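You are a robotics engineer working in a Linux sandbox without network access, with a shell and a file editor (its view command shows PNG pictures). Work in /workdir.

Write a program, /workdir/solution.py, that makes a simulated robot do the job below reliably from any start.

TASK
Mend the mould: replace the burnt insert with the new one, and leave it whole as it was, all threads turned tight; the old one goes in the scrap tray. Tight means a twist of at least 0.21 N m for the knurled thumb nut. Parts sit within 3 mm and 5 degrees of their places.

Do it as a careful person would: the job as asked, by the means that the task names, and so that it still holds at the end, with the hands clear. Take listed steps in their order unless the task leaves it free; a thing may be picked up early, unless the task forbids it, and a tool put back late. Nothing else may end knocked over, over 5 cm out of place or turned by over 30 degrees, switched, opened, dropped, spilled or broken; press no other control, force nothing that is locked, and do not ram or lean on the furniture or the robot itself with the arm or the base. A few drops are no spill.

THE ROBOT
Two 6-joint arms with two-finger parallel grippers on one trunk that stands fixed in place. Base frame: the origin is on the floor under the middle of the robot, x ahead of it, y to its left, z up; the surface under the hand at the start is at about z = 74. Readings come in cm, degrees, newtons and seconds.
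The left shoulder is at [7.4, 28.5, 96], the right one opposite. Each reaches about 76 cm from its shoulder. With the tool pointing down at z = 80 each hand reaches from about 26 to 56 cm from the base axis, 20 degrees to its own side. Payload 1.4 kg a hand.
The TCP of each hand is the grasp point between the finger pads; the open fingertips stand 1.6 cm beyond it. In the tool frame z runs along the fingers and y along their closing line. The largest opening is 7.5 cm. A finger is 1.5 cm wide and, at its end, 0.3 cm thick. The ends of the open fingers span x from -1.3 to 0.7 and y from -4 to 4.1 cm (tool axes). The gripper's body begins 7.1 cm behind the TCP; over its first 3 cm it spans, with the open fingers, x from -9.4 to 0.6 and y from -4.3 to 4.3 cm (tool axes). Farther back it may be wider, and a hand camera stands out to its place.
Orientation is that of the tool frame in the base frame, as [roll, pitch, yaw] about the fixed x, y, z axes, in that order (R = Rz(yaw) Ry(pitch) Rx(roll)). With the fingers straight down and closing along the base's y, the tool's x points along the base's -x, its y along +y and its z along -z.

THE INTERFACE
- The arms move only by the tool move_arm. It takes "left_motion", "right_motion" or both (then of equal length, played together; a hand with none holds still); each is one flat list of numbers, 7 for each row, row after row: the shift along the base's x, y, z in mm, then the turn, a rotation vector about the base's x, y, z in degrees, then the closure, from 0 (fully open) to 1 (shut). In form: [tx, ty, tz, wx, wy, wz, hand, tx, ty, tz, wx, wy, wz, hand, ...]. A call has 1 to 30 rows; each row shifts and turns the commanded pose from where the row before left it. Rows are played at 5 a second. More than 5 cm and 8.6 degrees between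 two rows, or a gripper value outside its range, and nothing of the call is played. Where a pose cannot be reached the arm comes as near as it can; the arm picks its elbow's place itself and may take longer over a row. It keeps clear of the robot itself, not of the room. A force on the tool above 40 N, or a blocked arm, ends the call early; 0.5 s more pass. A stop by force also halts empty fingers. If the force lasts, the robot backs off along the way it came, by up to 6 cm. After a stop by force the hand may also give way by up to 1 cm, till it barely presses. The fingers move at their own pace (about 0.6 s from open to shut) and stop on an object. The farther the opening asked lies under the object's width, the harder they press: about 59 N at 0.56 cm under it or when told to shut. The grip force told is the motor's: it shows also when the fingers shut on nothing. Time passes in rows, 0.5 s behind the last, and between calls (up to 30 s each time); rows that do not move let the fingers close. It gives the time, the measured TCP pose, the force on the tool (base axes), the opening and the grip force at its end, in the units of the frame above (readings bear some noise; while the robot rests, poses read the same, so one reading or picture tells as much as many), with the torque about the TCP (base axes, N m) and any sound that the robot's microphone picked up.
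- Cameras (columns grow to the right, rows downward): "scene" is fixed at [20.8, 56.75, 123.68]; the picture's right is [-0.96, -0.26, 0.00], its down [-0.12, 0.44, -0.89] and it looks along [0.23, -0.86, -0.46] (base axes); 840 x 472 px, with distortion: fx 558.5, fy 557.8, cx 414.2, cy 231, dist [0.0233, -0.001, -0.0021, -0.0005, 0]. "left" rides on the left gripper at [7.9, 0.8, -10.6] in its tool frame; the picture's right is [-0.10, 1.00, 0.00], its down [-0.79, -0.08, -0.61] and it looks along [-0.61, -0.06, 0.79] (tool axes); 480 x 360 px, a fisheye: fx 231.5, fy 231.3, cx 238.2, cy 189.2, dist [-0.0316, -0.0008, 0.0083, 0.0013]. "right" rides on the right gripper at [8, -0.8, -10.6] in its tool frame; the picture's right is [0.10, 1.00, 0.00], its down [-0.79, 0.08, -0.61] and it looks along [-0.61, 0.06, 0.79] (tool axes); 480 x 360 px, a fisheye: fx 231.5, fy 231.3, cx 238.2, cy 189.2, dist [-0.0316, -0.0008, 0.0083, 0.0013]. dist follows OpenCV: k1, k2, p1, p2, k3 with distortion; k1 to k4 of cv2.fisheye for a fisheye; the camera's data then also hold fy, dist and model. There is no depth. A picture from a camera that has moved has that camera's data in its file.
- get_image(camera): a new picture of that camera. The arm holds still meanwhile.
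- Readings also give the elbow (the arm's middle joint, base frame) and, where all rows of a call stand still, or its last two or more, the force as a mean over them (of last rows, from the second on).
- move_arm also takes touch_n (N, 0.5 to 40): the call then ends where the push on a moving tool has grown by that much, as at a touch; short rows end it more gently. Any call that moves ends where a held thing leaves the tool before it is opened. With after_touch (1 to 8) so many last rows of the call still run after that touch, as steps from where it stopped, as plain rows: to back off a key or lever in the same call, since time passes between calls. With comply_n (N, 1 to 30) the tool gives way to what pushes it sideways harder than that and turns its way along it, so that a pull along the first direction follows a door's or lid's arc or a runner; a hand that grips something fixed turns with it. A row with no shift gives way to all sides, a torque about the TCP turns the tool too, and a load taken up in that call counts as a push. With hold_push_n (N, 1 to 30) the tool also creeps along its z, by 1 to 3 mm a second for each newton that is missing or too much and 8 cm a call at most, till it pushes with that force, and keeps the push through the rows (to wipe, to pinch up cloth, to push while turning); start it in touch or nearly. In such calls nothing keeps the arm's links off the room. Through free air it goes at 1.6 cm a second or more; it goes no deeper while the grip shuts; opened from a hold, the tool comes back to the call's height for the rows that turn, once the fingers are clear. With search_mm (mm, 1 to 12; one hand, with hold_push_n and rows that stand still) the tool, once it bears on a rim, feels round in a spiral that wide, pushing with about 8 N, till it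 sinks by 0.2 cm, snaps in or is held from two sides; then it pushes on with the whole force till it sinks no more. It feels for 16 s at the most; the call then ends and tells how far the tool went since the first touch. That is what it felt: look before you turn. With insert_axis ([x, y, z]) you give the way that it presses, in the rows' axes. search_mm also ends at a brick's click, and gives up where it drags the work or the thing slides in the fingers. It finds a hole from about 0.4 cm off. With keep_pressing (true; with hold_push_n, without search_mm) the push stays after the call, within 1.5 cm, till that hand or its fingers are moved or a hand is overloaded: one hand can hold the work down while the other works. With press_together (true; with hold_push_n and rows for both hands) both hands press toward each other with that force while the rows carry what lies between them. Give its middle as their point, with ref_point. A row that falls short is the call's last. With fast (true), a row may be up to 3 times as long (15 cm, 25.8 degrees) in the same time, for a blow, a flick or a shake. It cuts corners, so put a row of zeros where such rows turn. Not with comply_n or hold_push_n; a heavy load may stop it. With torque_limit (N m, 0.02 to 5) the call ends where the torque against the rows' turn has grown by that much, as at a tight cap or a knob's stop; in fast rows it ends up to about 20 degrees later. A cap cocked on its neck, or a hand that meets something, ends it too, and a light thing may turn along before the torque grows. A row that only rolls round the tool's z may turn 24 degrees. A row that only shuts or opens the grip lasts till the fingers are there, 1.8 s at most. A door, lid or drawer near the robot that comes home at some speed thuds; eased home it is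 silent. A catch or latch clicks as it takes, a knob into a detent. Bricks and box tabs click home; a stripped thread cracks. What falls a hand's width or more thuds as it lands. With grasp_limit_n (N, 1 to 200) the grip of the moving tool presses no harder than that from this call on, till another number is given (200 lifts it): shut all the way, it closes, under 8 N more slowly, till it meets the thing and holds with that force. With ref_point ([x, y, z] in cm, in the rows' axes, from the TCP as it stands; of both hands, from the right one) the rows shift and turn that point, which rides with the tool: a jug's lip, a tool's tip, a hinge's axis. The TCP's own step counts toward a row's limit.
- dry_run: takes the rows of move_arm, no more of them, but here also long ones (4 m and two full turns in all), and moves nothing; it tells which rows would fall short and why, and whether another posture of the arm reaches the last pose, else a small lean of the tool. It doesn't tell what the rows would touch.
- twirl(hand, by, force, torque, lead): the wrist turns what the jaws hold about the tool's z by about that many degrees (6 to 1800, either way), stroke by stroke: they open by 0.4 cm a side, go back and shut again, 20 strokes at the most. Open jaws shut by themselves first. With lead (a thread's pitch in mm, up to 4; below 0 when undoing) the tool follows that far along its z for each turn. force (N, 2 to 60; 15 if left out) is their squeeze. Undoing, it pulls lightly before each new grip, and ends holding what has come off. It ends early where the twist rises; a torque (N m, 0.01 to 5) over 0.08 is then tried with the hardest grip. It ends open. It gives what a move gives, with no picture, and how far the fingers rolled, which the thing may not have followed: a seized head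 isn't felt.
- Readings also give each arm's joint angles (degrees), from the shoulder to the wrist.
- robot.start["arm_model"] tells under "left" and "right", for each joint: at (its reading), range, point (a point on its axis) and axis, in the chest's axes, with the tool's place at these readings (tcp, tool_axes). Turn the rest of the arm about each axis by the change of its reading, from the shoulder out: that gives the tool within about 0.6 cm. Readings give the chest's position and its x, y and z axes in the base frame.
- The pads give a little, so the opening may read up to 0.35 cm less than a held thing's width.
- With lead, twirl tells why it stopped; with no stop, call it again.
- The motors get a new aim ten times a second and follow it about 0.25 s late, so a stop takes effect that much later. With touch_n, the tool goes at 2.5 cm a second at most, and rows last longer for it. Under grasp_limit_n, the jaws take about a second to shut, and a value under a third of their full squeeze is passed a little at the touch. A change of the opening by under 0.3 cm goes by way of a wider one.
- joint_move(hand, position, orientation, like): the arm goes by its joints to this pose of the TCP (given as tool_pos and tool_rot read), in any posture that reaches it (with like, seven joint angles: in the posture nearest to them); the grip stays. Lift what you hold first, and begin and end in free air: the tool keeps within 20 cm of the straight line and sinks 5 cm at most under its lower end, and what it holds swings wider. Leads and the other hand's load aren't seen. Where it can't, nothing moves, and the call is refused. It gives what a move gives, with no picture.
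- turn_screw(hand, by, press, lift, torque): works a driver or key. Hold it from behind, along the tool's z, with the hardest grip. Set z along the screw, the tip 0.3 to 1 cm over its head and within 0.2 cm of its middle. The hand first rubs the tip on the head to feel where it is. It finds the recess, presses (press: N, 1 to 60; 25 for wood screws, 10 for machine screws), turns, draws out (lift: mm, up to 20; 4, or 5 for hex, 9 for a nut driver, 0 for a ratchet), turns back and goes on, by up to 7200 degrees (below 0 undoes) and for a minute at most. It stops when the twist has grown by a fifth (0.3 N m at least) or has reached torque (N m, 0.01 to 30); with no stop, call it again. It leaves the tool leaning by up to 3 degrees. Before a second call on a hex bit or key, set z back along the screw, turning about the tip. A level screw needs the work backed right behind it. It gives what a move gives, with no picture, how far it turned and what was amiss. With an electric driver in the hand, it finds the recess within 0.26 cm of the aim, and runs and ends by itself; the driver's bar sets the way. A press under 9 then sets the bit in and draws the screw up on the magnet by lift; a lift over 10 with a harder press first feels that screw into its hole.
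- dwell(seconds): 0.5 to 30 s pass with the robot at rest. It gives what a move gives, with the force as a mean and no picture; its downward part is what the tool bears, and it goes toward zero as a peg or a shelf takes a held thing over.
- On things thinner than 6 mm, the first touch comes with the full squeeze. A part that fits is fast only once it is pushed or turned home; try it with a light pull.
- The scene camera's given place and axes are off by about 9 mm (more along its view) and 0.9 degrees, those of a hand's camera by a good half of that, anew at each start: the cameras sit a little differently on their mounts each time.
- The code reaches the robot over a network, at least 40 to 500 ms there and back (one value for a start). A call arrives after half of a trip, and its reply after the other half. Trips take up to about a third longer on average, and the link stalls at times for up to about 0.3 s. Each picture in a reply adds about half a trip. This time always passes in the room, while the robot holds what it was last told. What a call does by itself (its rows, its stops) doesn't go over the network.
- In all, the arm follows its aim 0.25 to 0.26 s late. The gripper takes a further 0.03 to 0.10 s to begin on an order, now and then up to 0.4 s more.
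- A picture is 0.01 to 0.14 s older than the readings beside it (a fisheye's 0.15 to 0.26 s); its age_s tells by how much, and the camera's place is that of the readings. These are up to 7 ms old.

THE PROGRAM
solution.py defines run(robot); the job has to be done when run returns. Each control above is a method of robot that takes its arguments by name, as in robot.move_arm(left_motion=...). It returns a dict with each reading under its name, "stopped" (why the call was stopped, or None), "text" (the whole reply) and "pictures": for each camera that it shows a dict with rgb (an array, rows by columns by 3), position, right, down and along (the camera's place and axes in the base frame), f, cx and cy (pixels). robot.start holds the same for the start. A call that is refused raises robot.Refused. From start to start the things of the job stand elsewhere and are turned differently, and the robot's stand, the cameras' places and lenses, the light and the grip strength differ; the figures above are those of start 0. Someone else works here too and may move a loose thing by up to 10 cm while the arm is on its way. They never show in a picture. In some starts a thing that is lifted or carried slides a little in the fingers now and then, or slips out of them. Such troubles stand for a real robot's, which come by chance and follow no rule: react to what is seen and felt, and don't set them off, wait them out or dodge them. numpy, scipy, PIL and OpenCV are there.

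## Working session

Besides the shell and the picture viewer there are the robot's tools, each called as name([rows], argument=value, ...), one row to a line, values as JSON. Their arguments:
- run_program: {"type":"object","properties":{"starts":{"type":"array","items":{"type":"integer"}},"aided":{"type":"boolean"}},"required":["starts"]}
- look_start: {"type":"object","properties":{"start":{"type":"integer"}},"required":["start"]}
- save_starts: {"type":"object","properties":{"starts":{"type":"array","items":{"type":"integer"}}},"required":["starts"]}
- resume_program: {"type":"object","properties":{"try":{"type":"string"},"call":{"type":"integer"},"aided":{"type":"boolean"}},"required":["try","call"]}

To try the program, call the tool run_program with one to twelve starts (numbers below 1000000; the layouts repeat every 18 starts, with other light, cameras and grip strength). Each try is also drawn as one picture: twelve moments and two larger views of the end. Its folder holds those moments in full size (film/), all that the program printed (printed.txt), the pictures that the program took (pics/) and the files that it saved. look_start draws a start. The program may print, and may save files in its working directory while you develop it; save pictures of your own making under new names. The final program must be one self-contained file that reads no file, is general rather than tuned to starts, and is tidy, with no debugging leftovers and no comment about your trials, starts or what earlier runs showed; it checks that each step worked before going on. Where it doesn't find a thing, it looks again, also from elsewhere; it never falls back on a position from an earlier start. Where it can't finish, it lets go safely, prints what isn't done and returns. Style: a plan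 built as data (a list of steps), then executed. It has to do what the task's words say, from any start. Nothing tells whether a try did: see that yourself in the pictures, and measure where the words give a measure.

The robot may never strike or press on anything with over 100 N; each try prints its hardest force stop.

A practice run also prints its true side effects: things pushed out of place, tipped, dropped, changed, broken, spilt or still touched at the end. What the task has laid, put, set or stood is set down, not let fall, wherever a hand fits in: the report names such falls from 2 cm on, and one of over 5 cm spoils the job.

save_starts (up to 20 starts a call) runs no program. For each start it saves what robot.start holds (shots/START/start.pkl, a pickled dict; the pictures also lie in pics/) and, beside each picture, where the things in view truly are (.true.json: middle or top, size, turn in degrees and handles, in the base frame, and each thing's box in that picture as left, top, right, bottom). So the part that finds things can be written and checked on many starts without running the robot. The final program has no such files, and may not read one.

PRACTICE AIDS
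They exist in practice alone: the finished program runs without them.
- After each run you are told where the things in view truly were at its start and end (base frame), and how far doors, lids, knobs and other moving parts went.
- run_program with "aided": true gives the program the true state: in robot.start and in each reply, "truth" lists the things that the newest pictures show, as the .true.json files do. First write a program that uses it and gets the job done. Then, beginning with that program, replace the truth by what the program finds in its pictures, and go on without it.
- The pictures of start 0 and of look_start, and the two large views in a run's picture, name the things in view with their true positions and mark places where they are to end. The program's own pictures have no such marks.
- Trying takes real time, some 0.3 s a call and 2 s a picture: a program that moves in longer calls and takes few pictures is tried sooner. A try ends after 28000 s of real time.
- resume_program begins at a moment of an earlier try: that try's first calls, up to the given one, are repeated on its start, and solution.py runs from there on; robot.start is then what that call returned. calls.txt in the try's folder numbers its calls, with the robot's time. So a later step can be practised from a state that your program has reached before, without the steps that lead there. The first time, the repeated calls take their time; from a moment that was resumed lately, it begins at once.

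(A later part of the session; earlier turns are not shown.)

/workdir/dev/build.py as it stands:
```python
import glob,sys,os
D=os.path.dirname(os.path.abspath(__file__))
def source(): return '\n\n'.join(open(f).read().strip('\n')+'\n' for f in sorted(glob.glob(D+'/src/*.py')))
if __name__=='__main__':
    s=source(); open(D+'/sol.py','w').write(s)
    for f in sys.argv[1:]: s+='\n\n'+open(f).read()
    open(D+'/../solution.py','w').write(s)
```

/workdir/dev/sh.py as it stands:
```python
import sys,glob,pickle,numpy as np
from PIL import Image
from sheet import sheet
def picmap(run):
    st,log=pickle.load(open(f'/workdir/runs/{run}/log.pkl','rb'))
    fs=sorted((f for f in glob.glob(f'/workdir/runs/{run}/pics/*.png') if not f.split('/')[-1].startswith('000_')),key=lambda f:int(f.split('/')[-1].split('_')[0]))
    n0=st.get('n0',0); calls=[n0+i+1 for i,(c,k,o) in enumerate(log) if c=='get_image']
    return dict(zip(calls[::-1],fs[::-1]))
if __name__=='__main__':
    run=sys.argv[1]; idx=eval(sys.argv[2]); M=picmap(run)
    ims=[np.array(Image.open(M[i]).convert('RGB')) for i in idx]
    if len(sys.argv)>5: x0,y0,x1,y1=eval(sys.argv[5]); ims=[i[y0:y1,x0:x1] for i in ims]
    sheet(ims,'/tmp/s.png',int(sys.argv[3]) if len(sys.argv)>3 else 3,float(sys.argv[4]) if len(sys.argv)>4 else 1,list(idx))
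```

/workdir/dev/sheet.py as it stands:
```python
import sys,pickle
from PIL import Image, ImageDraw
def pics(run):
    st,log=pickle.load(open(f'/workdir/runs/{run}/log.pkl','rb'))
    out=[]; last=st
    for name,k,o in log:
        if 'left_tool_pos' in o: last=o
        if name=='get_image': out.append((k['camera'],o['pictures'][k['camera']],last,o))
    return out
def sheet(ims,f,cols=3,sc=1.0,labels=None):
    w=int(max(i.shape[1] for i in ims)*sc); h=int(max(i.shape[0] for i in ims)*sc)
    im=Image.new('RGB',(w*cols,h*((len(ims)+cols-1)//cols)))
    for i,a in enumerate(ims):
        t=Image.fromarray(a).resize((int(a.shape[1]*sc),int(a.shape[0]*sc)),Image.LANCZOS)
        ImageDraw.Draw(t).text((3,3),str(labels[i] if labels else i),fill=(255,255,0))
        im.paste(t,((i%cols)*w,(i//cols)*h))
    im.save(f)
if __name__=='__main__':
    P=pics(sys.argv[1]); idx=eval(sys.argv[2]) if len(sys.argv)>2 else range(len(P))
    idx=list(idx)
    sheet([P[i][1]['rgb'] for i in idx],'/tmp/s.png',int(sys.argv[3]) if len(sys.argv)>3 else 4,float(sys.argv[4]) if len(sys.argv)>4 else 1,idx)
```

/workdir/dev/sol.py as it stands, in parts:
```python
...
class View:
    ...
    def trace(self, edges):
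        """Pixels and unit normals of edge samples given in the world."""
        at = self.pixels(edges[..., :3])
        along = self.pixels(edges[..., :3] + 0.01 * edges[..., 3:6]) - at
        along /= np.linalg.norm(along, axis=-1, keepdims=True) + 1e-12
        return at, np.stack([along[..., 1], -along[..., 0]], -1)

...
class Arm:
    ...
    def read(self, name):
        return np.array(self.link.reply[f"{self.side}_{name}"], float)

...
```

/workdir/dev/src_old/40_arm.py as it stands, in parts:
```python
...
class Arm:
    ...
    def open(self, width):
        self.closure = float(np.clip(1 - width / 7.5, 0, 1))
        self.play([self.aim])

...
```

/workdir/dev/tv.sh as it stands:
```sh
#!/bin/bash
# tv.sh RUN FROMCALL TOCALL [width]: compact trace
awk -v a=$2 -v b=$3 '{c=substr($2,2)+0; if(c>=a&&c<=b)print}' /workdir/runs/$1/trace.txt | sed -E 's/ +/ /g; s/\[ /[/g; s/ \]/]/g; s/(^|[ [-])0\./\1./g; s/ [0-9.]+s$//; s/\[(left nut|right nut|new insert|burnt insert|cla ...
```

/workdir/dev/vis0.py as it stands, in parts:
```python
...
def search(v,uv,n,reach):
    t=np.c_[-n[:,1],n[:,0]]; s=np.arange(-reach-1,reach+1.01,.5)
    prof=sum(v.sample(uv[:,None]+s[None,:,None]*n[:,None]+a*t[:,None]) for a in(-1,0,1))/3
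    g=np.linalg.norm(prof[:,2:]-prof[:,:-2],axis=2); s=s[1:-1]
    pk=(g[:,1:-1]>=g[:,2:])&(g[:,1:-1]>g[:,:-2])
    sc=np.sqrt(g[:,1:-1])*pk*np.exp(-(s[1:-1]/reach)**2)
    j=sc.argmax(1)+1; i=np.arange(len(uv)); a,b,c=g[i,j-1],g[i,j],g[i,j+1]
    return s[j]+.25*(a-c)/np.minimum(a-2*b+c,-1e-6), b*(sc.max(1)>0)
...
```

```bash
cd /workdir/dev; grep -a -E "STEP [478]|TROUBLE" ../runs/026_start338/trace.txt | cut -c1-150; grep -a -A70 "STEP 7" ../runs/026_start338/trace.txt | grep -a -E "play|clasp|snug|tighten|lower|wiggle" | sed -E 's/ +/ /g' | cut -c1-150
```

```text
 389.1 c175 STEP 4 put the burnt insert in the scrap tray
 417.5 c188 TROUBLE the scrap tray is not where it was
 551.2 c269 STEP 7 screw the left nut tight
 855.0 c390 TROUBLE the left nut does not get tight
 911.8 c418 STEP 8 screw the right nut tight
 580.9 c284 clasp -> w 2.79 45.0N [left nut true [34.2, 14.0, 75.1] yaw -53.0 tilt 0 est-true [ 0.1 0.1 -0.09] lean 0.1]
 593.5 c291 lower -> [0.29] 0.27 off [-0. 0.04 0.27 0.03 -0.23 -0.19] F [ 1.1 -1.1 1.4]
 597.2 c293 wiggle -> (0.45,) [ 0. 0.09 0.27 0.19 -0.02 0.23]
 602.4 c295 wiggle -> (0.7,) [ 0.11 0.14 0.3 0.34 -0.29 -0.98]
 606.7 c297 wiggle -> (0.55,) [ 0.1 0.15 0.29 0.42 -0.24 -1.29]
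 622.4 c307 lower -> [0.29] 0.28 off [ 0.04 0.11 0.28 -0.01 0.06 -0.22] F [ 2.2 -0.6 2.5]
 626.0 c309 wiggle -> (0.45,) [ 0.02 0.08 0.31 -0. 0.12 -0.81]
 631.3 c311 wiggle -> (0.7,) [-0.01 0.03 0.35 0.27 0.18 -1.21]
 635.5 c313 wiggle -> (0.55,) [-0.04 0.13 0.28 0.41 0.09 -0.98]
 645.0 c319 lower -> [0.29] 0.59 off [ 0. -0.01 0.59 0.02 -0.36 0.17] F [0.3 0.4 3.2]
 648.7 c321 wiggle -> (0.45,) [-0.02 -0.02 0.62 0.04 -0.07 0.11]
 655.9 c324 lower -> [-0.02] 0.26 off [-0.13 -0.02 0.26 0.04 -0.03 -0.2 ] F [-0.5 1.2 3.9]
 655.9 c324 wiggle -> (0.7,) [-0.13 -0.02 0.26 0.04 -0.03 -0.2 ]
 659.6 c326 wiggle -> (0.45,) [-0.25 0.12 0.36 0.39 0.23 -0.21]
 665.0 c328 wiggle -> (0.7,) [-0.35 0.16 0.31 0.45 0.49 -0.38]
 669.4 c330 wiggle -> (0.55,) [-0.4 0.28 0.37 0.75 1.03 -0.5 ]
 676.0 c334 play -> lag [-0.16 0.23 -0.83 0.59 0.61 -0.45] yaw -125 z 82.15 F [ 3.2 -2. 2.7] T 0.02 w 2.73
 682.6 c337 clasp -> w 2.82 27.1N [left nut true [47.5, 5.8, 80.9] yaw -172.0 tilt 0 est-true [ 0. 0. -0.02] lean 0.0]
 686.2 c338 play -> lag [-0.29 0. -0.74 0.26 0.77 -0.46] yaw -125 z 82.05 F [-3.5 1.8 1.7] T 0.04 w 2.82
 692.2 c340 clasp -> w 2.79 23.0N [left nut true [47.5, 5.8, 80.8] yaw -6.0 tilt 0 est-true [0. 0. 0.09] lean 0.0]
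 695.8 c341 play -> lag [-0.29 0.01 -0.73 0.26 0.77 -0.36] yaw -125 z 81.98 F [-3.4 2.1 1.9] T 0.05 w 2.79
 701.7 c343 clasp -> w 2.83 27.2N [left nut true [47.5, 5.8, 80.7] yaw 160.0 tilt 0 est-true [0. 0. 0.19] lean 0.0]
 705.3 c344 play -> lag [-0.38 -0.06 -0.91 0.51 1.07 -0.63] yaw -125 z 82.09 F [ 3. -0.8 4.3] T 0.03 w 2.83
 711.1 c346 clasp -> w 2.8 27.8N [left nut true [47.5, 5.8, 80.7] yaw -34.0 tilt 0 est-true [0. 0. 0.19] lean 0.0]
 714.7 c347 play -> lag [-0.03 -0.05 0.06 -0.04 0.03 -0.36] yaw -125 z 81.70 F [ 0. 1.3 -1.1] T 0.05 w 2.76
 720.6 c349 clasp -> w 2.82 27.8N [left nut true [47.5, 5.8, 80.6] yaw 130.0 tilt 0 est-true [0. 0. 0.29] lean 0.0]
 724.2 c350 play -> lag [-0.11 -0.1 -0.14 -0.21 0.29 -0.37] yaw -125 z 81.83 F [-4. 1.2 -0.6] T 0.07 w 2.82
 730.2 c352 clasp -> w 2.78 27.3N [left nut true [47.5, 5.8, 80.5] yaw -63.0 tilt 0 est-true [0. 0. 0.39] lean 0.0]
 733.8 c353 play -> lag [-0.17 -0.11 -0.18 -0.09 0.44 -0.31] yaw -125 z 81.81 F [ 3.6 -1.4 1.4] T 0.03 w 2.78
```

```bash
cd /workdir/dev; ./tv.sh 026_start338 362 418 170 | grep -a -E "play|clasp|tighten|TROUB|rise" | head -70; cat hn.py; cat t7.py
```

```text
c362 play -> lag [-.04 -.06 .11 .14 .25 -.6] yaw -125 z 81.32 F [2.5 -1.3 -.7] T .06 w 2.85
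c364 clasp -> w 2.8 26.8N [T [47.5, 5.8, 80.3] yaw -120.0 tilt 0 est-true [. . .59] lean .0]
c365 play -> lag [-.11 -.05 -.09 .22 .19 -.7] yaw -125 z 81.45 F [1.8 -.5 2.3] T .03 w 2.8
c367 clasp -> w 2.81 28.0N [T [47.5, 5.8, 80.2] yaw 45.0 tilt 0 est-true [. . .69] lean .0]
c368 play -> lag [.07 .08 .02 .63 -.26 -1.09] yaw -124 z 81.29 F [-3.1 1.3 -.1] T .06 w 2.78
c370 clasp -> w 2.82 27.7N [T [47.5, 5.8, 80.1] yaw -114.0 tilt 0 est-true [. . .79] lean .0]
c371 play -> lag [-.02 .17 -.17 .08 .17 -.98] yaw -124 z 81.48 F [1.6 -1.3 2.8] T .10 w 2.78
c373 clasp -> w 2.83 28.2N [T [47.5, 5.8, 80.1] yaw -115.0 tilt 0 est-true [. . .79] lean .0]
c374 play -> lag [.04 .07 -.12 .31 -.5 -.92] yaw -124 z 81.43 F [-5. 1.6 .3] T .11 w 2.81
c376 clasp -> w 2.78 28.1N [T [47.5, 5.8, 80.1] yaw -116.0 tilt 0 est-true [. . .79] lean .0]
c377 play -> lag [-.16 -.12 -.1 .07 .31 -1.4] yaw -124 z 81.41 F [1.7 -.9 2.3] T .14 w 2.78
c379 clasp -> w 2.84 27.3N [T [47.5, 5.8, 80.1] yaw -116.0 tilt 0 est-true [. . .79] lean .0]
c380 play -> lag [.01 .1 -.18 .44 .14 -1.62] yaw -124 z 81.49 F [1.6 -2.1 .8] T .06 w 2.77
c382 clasp -> w 2.83 27.3N [T [47.5, 5.8, 80.1] yaw -117.0 tilt 0 est-true [. . .79] lean .0]
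c383 play -> lag [-.23 -.26 .09 -.6 .6 -1.16] yaw -124 z 81.22 F [2. 1.1 .1] T .12 w 2.83
c385 clasp -> w 2.84 27.5N [T [47.5, 5.8, 80.1] yaw -118.0 tilt 0 est-true [. . .79] lean .0]
c386 play -> lag [.02 -.04 -.1 .05 -.18 -1.14] yaw -124 z 81.41 F [-4.2 1.7 .1] T .19 w 2.78
c388 clasp -> w 2.81 27.1N [T [47.5, 5.8, 80.1] yaw -119.0 tilt 0 est-true [. . .79] lean .0]
c389 play -> lag [-.01 -. -.15 -.13 .22 -1.66] yaw -124 z 81.46 F [-.2 -.3 .3] T .13 w 2.8
c390 TROUBLE the left nut does not get tight
c398 measure_rise -> -.01 P0.95 [T [47.5, 5.8, 80.1] yaw -120.0 tilt 0 est-true [. . .79] lean .0]
c398 measure_rise -> .04 P0.95 [T [47.5, 5.8, 80.1] yaw -120.0 tilt 0 est-true [. . .79] lean .0]
c398 measure_rise -> -.06 P0.93 [T [47.5, 5.8, 80.1] yaw -120.0 tilt 0 est-true [. . .79] lean .0]
c406 clasp -> w 2.78 27.5N [T [47.5, 5.8, 80.1] yaw -120.0 tilt 0 est-true [. . .03] lean .0]
c407 play -> lag [-.08 -.1 -.07 .03 .13 -1.54] yaw -124 z 81.50 F [2.9 -1. 1.5] T .21 w 2.82
c408 tighten 
c409 clasp -> w 2.79 55.5N [T [47.5, 5.8, 80.1] yaw -120.0 tilt 0 est-true [. . .03] lean .0]
c410 play -> lag [.08 .08 -.07 -.04 -.08 -3.64] yaw 67 z 81.73 F [-1. .2 .9] T .48 w 2.79
c411 tighten -> True [T [47.5, 5.8, 80.1] yaw -121.0 tilt 0 est-true [. . .03] lean .0]
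c418 measure_rise -> -.05 P0.92 [T [47.5, 5.8, 80.1] yaw -121.0 tilt 0 est-true [. . .03] lean .0]
c418 measure_rise -> .03 P0.97 [T [47.5, 5.8, 80.1] yaw -121.0 tilt 0 est-true [. . .03] lean .0]
c418 measure_rise -> -.01 P0.97 [T [47.5, 5.8, 80.1] yaw -121.0 tilt 0 est-true [. . .03] lean .0]
"""offline harness: setup(run,call) -> scene with the poses known then, view (gripper masked), truth in the scene's frame"""
import build,sys,pickle,json,time,glob,functools; exec(build.source())
from sh import picmap
from PIL import Image
from sheet import sheet
np.set_printoptions(precision=2,suppress=True,linewidth=200)
@functools.lru_cache(2)
def data(run):
    d=f'/workdir/runs/{run}/'; st,log=pickle.load(open(d+'log.pkl','rb'))
    return picmap(run),pickle.load(open(d+'views.pkl','rb')),st,log,pickle.load(open(d+'states.pkl','rb'))[1]
NAMES={'right nut':'knurled thumb nut','left nut':'knurled thumb nut','new insert':'insert'}
class A: pass
def setup(run,c):
    M,views,st,log,states=data(run); j=json.load(open(M[c][:-4]+'.json')); j['rgb']=np.array(Image.open(M[c]).convert('RGB')); v=View(j)
    v.eye,poses=views[c][:2]; side=log[c-1][1]['camera']; S=states[max(states)][2]; arm=A(); arm.side=side; arm.mount=S['arms'][side=='left'][0]; arm.tool=v.eye@inverse(arm.mount)
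    r=next(o for _,_,o in log[c-1::-1] if side+'_width' in o); arm.width=r[side+'_width']; arm.force=r[side+'_grip_force']
    tone=View(st['pictures'][side]).tone_at(grid(np.arange(20, 34), span(36, 1), [TABLE_Z])); v.colours=colour_masks(v.rgb,tone); v.rgb*=np.exp(5-tone[2])
    v.free&=~v.cover([apply(arm.tool,p) for p in gripper_pieces(side,arm.width)],1)
    sc=Scene(); P=dict(poses)
    if 'mould' not in P: return None
    sc.set_mould(P['mould']); sc.burnt.home=sc.spare.home=sc.inserts.pop(1).home
    for t in(sc.bar,*sc.nuts,sc.burnt,sc.spare,sc.tray):
        t.pose=None; t.doubt()
        if t.name in P: t.note(P[t.name],t.home is not None and norm(gap(P[t.name],sc.home(t))[:2])<.02)
    sc.bare=S['bare']
    fit=sc.sight_mould(v); v.sure=fit is not None; v.fit=fit
    back=sc.mould.pose@inverse(S['M']); T=[]
    for t in log[c-1][2].get('truth',[]):
        if 'centre' in t: T.append(dict(t,at=apply(back,np.array(t['centre'],float))))
    return sc,v,arm,T
def err(t,T):
    p=apply(t.pose,t.shape.middle); c=[x for x in T if x['name']==NAMES.get(t.name,t.name)]
    if not c: return None,None
    x=min(c,key=lambda x:norm(x['at']-p)); return p-x['at'],x
def draw(v,things,k=1,box=None):
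    im=cv2.resize(v.rgb.astype(np.uint8),None,fx=k,fy=k,interpolation=cv2.INTER_CUBIC)
    for t in things:
        for p in v.pixels(moved(t.pose,t.shape.visible(t.pose,v.eye[:3,3]))[:,:3]): cv2.circle(im,tuple(np.round((p+.5)*k-.5).astype(int).tolist()),1,(255,0,255),-1)
    return im
LAST=[]
_bf=Scene.best_fit
def bf(s,v,t,st,sig,tk):
    r=_bf(s,v,t,st,sig,tk); LAST.append(({ON_TABLE:'T',NEAR_TABLE:'N',IN_PLACE:'P',ASKEW:'A',LYING:'L',WEDGED:'W'}[sig],round(float(r[0]),2))); return r
Scene.best_fit=bf
"""t7.py RUN thing calls : thorough locate of an upset thing"""
from hn import *
def trial(run,name,c,show=None):
    r=setup(run,c)
    if r is None: return
    sc,v,arm,T=r; t=sc.named(name); st=data(run)[4]; sc.foreign=~st[min(k for k in st if k>0)][2]['bare']
    if name=='new insert': sc.burnt.fitted=False
    prev=[p for k in sorted(data(run)[1]) if k<c for n,p in data(run)[1][k][1] if n==name]
    t.pose=prev[-1] if prev else None; t.doubt(); t.upset=True; LAST.clear(); t0=time.process_time()
    ok=sc.locate(v,t,least=.5); e,x=err(t,T) if ok else (None,None)
    print(run[-3:],c,name[:5],'sure'*v.sure,f"{t.grade:.2f}",' '.join(k+str(g)[1:] for k,g in LAST if g>.5),'| err',e,*([f"lean {lean(t.pose):.0f} true {x['tilt']}"] if x else []),f"{time.process_time()-t0:.1f}s")
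    if show is not None: show.append(draw(v,[t] if ok else [],1))
if __name__=='__main__':
    ims=[]
    for run,name,cs in eval(sys.argv[1]):
        for c in cs: trial(run,name,c,ims)
    sheet(ims,'/tmp/s.png',4,1,list(range(len(ims))))
```

```bash
cd /workdir/dev; ./tv.sh 026_start338 269 334 210 | grep -a -v -E "settle" | head -50; grep -a "learn_bias" ../runs/026_start338/trace.txt
```

```text
c269 look r [43.62 -8.53 86.8] yaw 30 tilt 11 .77/353 [-.1 .13 .01 .02 .04 .16]
c269 locate -> clamp bar True .98 fitted < P0.98> [T [47.4, -7.1, 80.3] yaw -90.0 tilt 0 est-true [.05 .01 -.09] lean .7]
c269 STEP 7 screw the left nut tight
c269 swing_for -> left tilt 10 -126..69
c273 look l [48.03 6.13 86.26] yaw -125 tilt 10 .82/323 [.3 -.04 .24 -.3 -.43 .19]
c275 look l [46.67 5.79 85.] yaw -29 tilt 10 .82/334 [-.17 -.14 -.01 .11 .16 -.32]
c277 look l [47.21 5.56 85.35] yaw 69 tilt 10 .87/228 [.03 -.02 .06 .05 .11 .07]
c277 route -> left nut direct True left cost 7.3 from [33.51 14. 75.93] yaw 3 tilt 10 to [47.14 5.62 82.1] yaw 70 tilt 10 lean 0>0
c277 approach left nut
c280 look l [33.65 14.11 79.49] yaw 3 tilt 10 .84/206 [.19 -.01 .14 -.34 -.16 .01]
c280 locate -> left nut True .90 < T0.90> [T [34.2, 14.0, 75.0] yaw -53.0 tilt 0 est-true [.07 .09 .07] lean .1]
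c282 look l [33.59 13.92 79.41] yaw 3 tilt 10 .86/208 [-. . -.05 . .01 -.02]
c282 locate -> left nut True .91 < T0.91> [T [34.2, 14.0, 75.0] yaw -53.0 tilt 0 est-true [.1 .1 .01] lean .1]
c283 approach -> miss [.05 .08 .06 .01 -.22 -.09]
c284 clasp -> w 2.79 45.0N [T [34.2, 14.0, 75.1] yaw -53.0 tilt 0 est-true [.1 .1 -.09] lean .1]
c286 look l [33.39 13.97 78.84] yaw 2 tilt 10 .83/208 [-.04 -.11 -.02 .06 .12 -.15] hold True [-.03 -.02 .03 .21 .01 -.04] [T [34.0, 14.1, 77.7] yaw -54.0 tilt 0 est-true [.14 .03 -.08] lean .1]
c286 lift -> True [T [34.0, 14.1, 77.7] yaw -54.0 tilt 0 est-true [.14 .03 -.08] lean .1]
c286 seat left nut
c288 look l [47.45 5.41 84.6] yaw 70 tilt 9 .88/225 [.17 .13 .07 -.03 .02 .2] hold True [-.01 .01 -.01 -.4 -.04 .06] [T [47.8, 5.6, 83.4] yaw 14.0 tilt 1 est-true [.05 .02 -.01] lean .6]
c290 look l [46.97 5.51 82.5] yaw 70 tilt 10 .87/191 [-.07 -.02 -.01 -.03 .06 .05] hold True [.01 .01 -.01 -.1 .01 .02] [T [47.3, 5.7, 81.3] yaw 14.0 tilt 0 est-true [.04 .03 -.] lean .3]
c291 lower -> [.29] .27 off [-. .04 .27 .03 -.23 -.19] F [1.1 -1.1 1.4]
c292 look l [47.12 5.55 82.13] yaw 70 tilt 10 .87/189 [.07 .06 .02 .01 .05 .07] hold False [. . . . . .] [T [47.5, 5.8, 80.9] yaw 14.0 tilt 0 est-true [. -.04 .03] lean .2]
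c293 wiggle -> (0.45,) [. .09 .27 .19 -.02 .23]
c294 look l [47.11 5.52 82.14] yaw 70 tilt 10 .85/186 [.05 -.01 .02 -.14 -. .1] hold False [. . . . . .] [T [47.5, 5.8, 80.9] yaw 16.0 tilt 0 est-true [-.01 -.07 .04] lean .1]
c295 wiggle -> (0.7,) [.11 .14 .3 .34 -.29 -.98]
c296 look l [47.07 5.47 82.13] yaw 68 tilt 10 .84/184 [-.04 -.05 -.01 .12 -.06 -.23] hold False [. . . . . .] [T [47.5, 5.8, 80.9] yaw 16.0 tilt 0 est-true [-.03 -.1 .03] lean .6]
c297 wiggle -> (0.55,) [.1 .15 .29 .42 -.24 -1.29]
c298 look l [47.07 5.48 82.13] yaw 68 tilt 10 .85/186 [-.02 -.03 -. -. .07 -.] hold False [. . . . . .] [T [47.5, 5.8, 80.9] yaw 16.0 tilt 0 est-true [-.03 -.1 .03] lean .5]
c302 look l [46.93 5.43 82.71] yaw 69 tilt 10 .87/195 [-.07 -.02 -.04 .01 . -.1] hold True [-.04 .04 -.03 -.36 .13 .06] [T [47.3, 5.8, 81.4] yaw 18.0 tilt 1 est-true [-. -.1 .14] lean .4]
c304 look l [47.19 5.42 82.65] yaw 70 tilt 10 .88/196 [.03 .05 .05 -.05 .03 .17] hold True [-.01 -.01 .01 .17 -.04 -.02] [T [47.6, 5.7, 81.4] yaw 18.0 tilt 1 est-true [-.03 -.01 .08] lean .4]
c306 look l [47.04 5.42 82.75] yaw 70 tilt 10 .86/192 [.01 -.02 -.04 .06 -.01 -.03] hold True [.01 . -. . .02 -.] [T [47.5, 5.7, 81.5] yaw 18.0 tilt 0 est-true [-.08 -.01 .08] lean .1]
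c307 lower -> [.29] .28 off [.04 .11 .28 -.01 .06 -.22] F [2.2 -.6 2.5]
c308 look l [47.08 5.46 82.14] yaw 69 tilt 10 .88/192 [. .02 .04 .03 -.04 -.] hold False [. . . . . .] [T [47.5, 5.8, 80.9] yaw 18.0 tilt 0 est-true [-.05 -.07 .06] lean .0]
c309 wiggle -> (0.45,) [.02 .08 .31 -. .12 -.81]
c310 look l [47.08 5.46 82.13] yaw 69 tilt 10 .85/187 [-.01 -.01 .01 -.1 .01 .04] hold False [. . . . . .] [T [47.5, 5.8, 80.9] yaw 18.0 tilt 0 est-true [-.04 -.08 .06] lean .2]
c311 wiggle -> (0.7,) [-.01 .03 .35 .27 .18 -1.21]
c312 look l [47.07 5.44 82.12] yaw 68 tilt 10 .84/185 [.01 .06 -.04 .11 .02 -.05] hold False [. . . . . .] [T [47.5, 5.8, 80.9] yaw 18.0 tilt 0 est-true [-.05 -.09 .05] lean .4]
c313 wiggle -> (0.55,) [-.04 .13 .28 .41 .09 -.98]
c314 look l [47.07 5.45 82.13] yaw 69 tilt 10 .87/191 [.06 .02 .03 -.06 -.04 .04] hold False [. . . . . .] [T [47.5, 5.8, 80.9] yaw 18.0 tilt 0 est-true [-.04 -.08 .06] lean .4]
c318 look l [47.25 5.31 82.85] yaw 70 tilt 10 .89/219 [-.08 -.09 -. -.11 .04 -.01] hold True [-.02 -.01 -.01 .13 -.05 -.02] [T [47.7, 5.6, 81.6] yaw 20.0 tilt 1 est-true [-.06 -.02 .09] lean .1]
c319 lower -> [.29] .59 off [. -.01 .59 .02 -.36 .17] F [.3 .4 3.2]
c320 look l [47.24 5.33 82.39] yaw 70 tilt 10 .85/188 [.05 .06 -.01 .08 -.05 -.] hold False [. . . . . .] [T [47.7, 5.7, 81.2] yaw 20.0 tilt 1 est-true [-.07 -.09 .03] lean .4]
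c321 wiggle -> (0.45,) [-.02 -.02 .62 .04 -.07 .11]
c322 look l [47.23 5.34 82.39] yaw 70 tilt 10 .84/186 [.01 -.02 -.04 -.06 -.03 .07] hold False [. . . . . .] [T [47.6, 5.7, 81.2] yaw 20.0 tilt 0 est-true [.02 -.08 .03] lean .1]
c324 lower -> [-.02] .26 off [-.13 -.02 .26 .04 -.03 -.2] F [-.5 1.2 3.9]
c324 wiggle -> (0.7,) [-.13 -.02 .26 .04 -.03 -.2]
c325 look l [47.09 5.46 82.14] yaw 70 tilt 10 .88/192 [-.02 .06 .07 .05 .08 .02] hold False [. . . . . .] [T [47.5, 5.8, 80.9] yaw 20.0 tilt 0 est-true [-.02 -.06 .07] lean .1]
c326 wiggle -> (0.45,) [-.25 .12 .36 .39 .23 -.21]
c327 look l [47.08 5.45 82.13] yaw 69 tilt 10 .84/184 [-.02 -.02 -.04 .02 -.04 -.03] hold False [. . . . . .] [T [47.5, 5.8, 80.9] yaw 21.0 tilt 0 est-true [-.03 -.07 .07] lean .5]
c328 wiggle -> (0.7,) [-.35 .16 .31 .45 .49 -.38]
  91.9 c56 learn_bias -> None
 239.6 c114 learn_bias -> [-0.05 -0.14 -0.24]
```

```bash
cd /workdir/dev; cat > /tmp/b.py <<'EOF'
import re,glob,numpy as np
np.set_printoptions(precision=2,suppress=True)
R=[]
for f in sorted(glob.glob('/workdir/runs/02[1256]_*/trace.txt')):
    L=open(f,errors='ignore').read().split('\n'); B={}; cur=None; sw={}
    for i,l in enumerate(L):
        m=re.search(r'STEP \d+ (.*)',l)
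        if m: cur=m.group(1); name='left' if 'left nut' in cur else 'right'; seen=False
        m=re.search(r'swing_for -> (\w+) tilt (\d+)',l)
        if m: key=(name,)+m.groups()
        m=re.search(r'learn_bias -> \[(.*)\]',l)
        if m: B[key]=np.array(m.group(1).split(),float)
        if 'lower ->' in l and cur.startswith('screw') and not seen and '0.29' in l[:40]:
            seen=True; m=re.search(r'est-true \[(.*?)\]',L[i-1]); e=np.array(m.group(1).split(),float)
            if key in B: R.append(np.r_[B[key],e])
            else: R.append(np.r_[[np.nan]*3,e])
R=np.array(R); ok=~np.isnan(R[:,0]); print(len(R),ok.sum())
for k in(0,.5,1): 
    d=R[ok,3:]-k*R[ok,:3]; print(k,'rms',np.sqrt((d**2).mean(0)),'xy p90/max',np.percentile(np.hypot(*d[:,:2].T),[50,90,100]))
print('without',np.percentile(np.hypot(*R[~ok,3:5].T),[50,90,100]))
EOF
python3 /tmp/b.py; grep -a -A14 "tighten $" ../runs/026_start341/trace.txt | grep -a -E "play|tighten" | sed -E 's/ +/ /g' | cut -c1-140 | head -24
```

```text
77 76
0 rms [0.05 0.06 0.05] xy p90/max [0.06 0.11 0.15]
0.5 rms [0.05 0.06 0.06] xy p90/max [0.06 0.11 0.18]
1 rms [0.06 0.08 0.07] xy p90/max [0.07 0.14 0.28]
without [0.05 0.05 0.05]
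 866.4 c381 tighten 
 869.5 c383 play -> lag [-0.02 -0.12 -0.08 -0.51 0.74 -2.86] yaw 92 z 81.20 F [0.1 0.3 0. ] T 0.39 w 2.77
 870.9 c384 play -> lag [-0.09 -0.12 -0.09 -0.46 0.81 -3.47] yaw 86 z 81.20 F [ 1.6 -0.6 1.8] T 0.44 w 2.77
 872.4 c385 play -> lag [-0.16 -0.22 -0.1 -0.61 0.82 -3.32] yaw 80 z 81.20 F [ 1.3 -0.1 0.5] T 0.42 w 2.77
 873.8 c386 play -> lag [-0.19 -0.35 -0.08 -0.49 0.71 -3.11] yaw 74 z 81.17 F [1.5 1.1 1.2] T 0.38 w 2.77
 875.9 c387 tighten -> True [left nut true [52.5, -4.2, 80.1] yaw 43.0 tilt 0 est-true [ 0. -0. 0.79] lean 0.0]
1057.6 c459 tighten 
1060.3 c461 play -> lag [-0.04 -0.03 -0.03 0.27 -0.19 -1.93] yaw 97 z 81.34 F [ 2.1 -0.7 0.8] T 0.24 w 2.82
1061.7 c462 play -> lag [-0.03 -0.04 -0.02 0.15 -0. -2.1 ] yaw 91 z 81.34 F [-1.2 -0.8 -0.2] T 0.25 w 2.81
1063.2 c463 play -> lag [-0.05 -0.07 -0. 0.16 -0.02 -2.09] yaw 85 z 81.33 F [ 1.1 -0.5 0.4] T 0.20 w 2.8
1064.6 c464 play -> lag [-0.11 -0.1 0.02 -0.09 0.12 -2.07] yaw 79 z 81.33 F [ 1.5 -0.6 0.4] T 0.18 w 2.73
1066.1 c465 play -> lag [-0.14 -0.14 0.03 -0.2 0.27 -3.15] yaw 74 z 81.33 F [ 2. 0.3 -0.2] T 0.34 w 2.73
1067.5 c466 play -> lag [-0.2 -0.15 0.05 -0.1 0.36 -4.03] yaw 69 z 81.32 F [-0.5 -1. -0.5] T 0.50 w 2.74
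1069.6 c467 tighten -> True [right nut true [52.5, -29.8, 80.1] yaw -8.0 tilt 0 est-true [0. 0. 0.79] lean 0.0]
```

```bash
cd /workdir/dev; for r in 024_start316 025_start327 026_start341 026_start345 024_start323; do echo $r; grep -a -E "learn_bias|swing_for" ../runs/$r/trace.txt | cut -c1-90 | tr '\n' ' ' | sed -E 's/ +/ /g'; echo; grep -a -B1 -E "lower -> \[0.29\]" ../runs/$r/trace.txt | grep -a -o -E "(left|right) nut true.*lean" | sed -E 's/ +/ /g; s/true.*est-true//' | tr '\n' ' ' | cut -c1-420; echo; done; sed -i 's/02\[1256\]/0[12][13456]/' /tmp/b.py; python3 /tmp/b.py
```

```text
024_start316
 60.8 c37 swing_for -> right tilt 10 -99..101 109.4 c59 learn_bias -> [ 0.03 -0. 0.02] 220.4 c96 swing_for -> right tilt 10 -99..101 415.5 c215 swing_for -> right tilt 30 -35..95 458.0 c237 learn_bias -> [ 0.03 -0.05 0.06] 603.6 c292 swing_for -> right tilt 30 -35..95 
right nut  [-0.03 0.04 -0. ] lean right nut  [-0.03 0.04 -0.02] lean right nut  [-0.03 0.01 -0.07] lean right nut  [ 0.02 0.03 -0.05] lean right nut  [ 0.07 -0.01 0.01] lean right nut  [ 0.06 -0.04 -0.06] lean left nut  [ 0.03 0.34 -0.14] lean left nut  [-0.01 0.22 -0.08] lean left nut  [-0.02 0.23 -0.13] lean left nut  [ 0.02 0.23 -0.08] lean left nut  [-0.01 0.25 -0.12] lean left nut  [ 0.01 0.31 -0.11] lean 

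025_start327
 53.1 c35 swing_for -> right tilt 10 -100..100 97.3 c56 learn_bias -> [-0.02 0.09 -0.07] 205.4 c93 swing_for -> right tilt 30 -31..89 240.6 c113 learn_bias -> [ 0.01 0.09 -0. ] 927.4 c408 swing_for -> right tilt 30 -31..89 984.5 c438 swing_for -> right tilt 30 -31..89 1217.5 c539 swing_for -> right tilt 10 -100..100 
left nut  [0.07 0.08 0.03] lean right nut  [-0.01 0.07 -0.07] lean 

026_start341
 50.8 c35 swing_for -> right tilt 10 -102..98 93.5 c56 learn_bias -> [ 0.03 0.04 -0. ] 201.0 c93 swing_for -> right tilt 30 -34..91 235.5 c113 learn_bias -> [0.03 0.08 0.04] 668.2 c298 swing_for -> right tilt 30 -34..91 887.7 c394 swing_for -> right tilt 10 -102..98 
left nut  [0.04 0.03 0.03] lean right nut  [ 0.02 -0.07 0.04] lean 

026_start345
 63.0 c37 swing_for -> right tilt 10 -100..100 111.2 c58 learn_bias -> [ 0.01 0.04 -0.02] 224.3 c95 swing_for -> right tilt 30 -31..89 277.6 c121 learn_bias -> [-0.02 0.14 -0.03] 700.8 c298 swing_for -> right tilt 30 -31..89 962.1 c406 swing_for -> right tilt 10 -100..100 
left nut  [0.02 0.05 0.01] lean right nut  [ 0.01 0.06 -0.05] lean 

024_start323
 54.7 c37 swing_for -> right tilt 10 -103..97 98.8 c58 learn_bias -> [ 0.01 0.04 -0.02] 206.4 c95 swing_for -> right tilt 10 -103..97 461.8 c245 swing_for -> right tilt 10 -103..97 504.2 c265 swing_for -> right tilt 10 -103..97 547.3 c286 swing_for -> right tilt 10 -103..97 593.6 c308 swing_for -> right tilt 10 -103..97 638.8 c330 swing_for -> right tilt 10 -103..97 686.3 c352 swing_for -> right tilt 10 -103..97 726.8 c373 swing_for -> right tilt 10 -103..97 
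right nut  [-0.03 -0.07 0.06] lean right nut  [ 0. 0.04 -0.03] lean right nut  [0.07 0. 0.04] lean right nut  [-0.02 -0.02 -0.01] lean right nut  [ 0.01 -0.23 0.2 ] lean right nut  [ 0.04 -0.09 0.06] lean 

94 93
0 rms [0.05 0.07 0.08] xy p90/max [0.06 0.11 0.34]
0.5 rms [0.05 0.07 0.08] xy p90/max [0.07 0.11 0.37]
1 rms [0.06 0.08 0.09] xy p90/max [0.07 0.14 0.41]
without [0.05 0.05 0.05]
```

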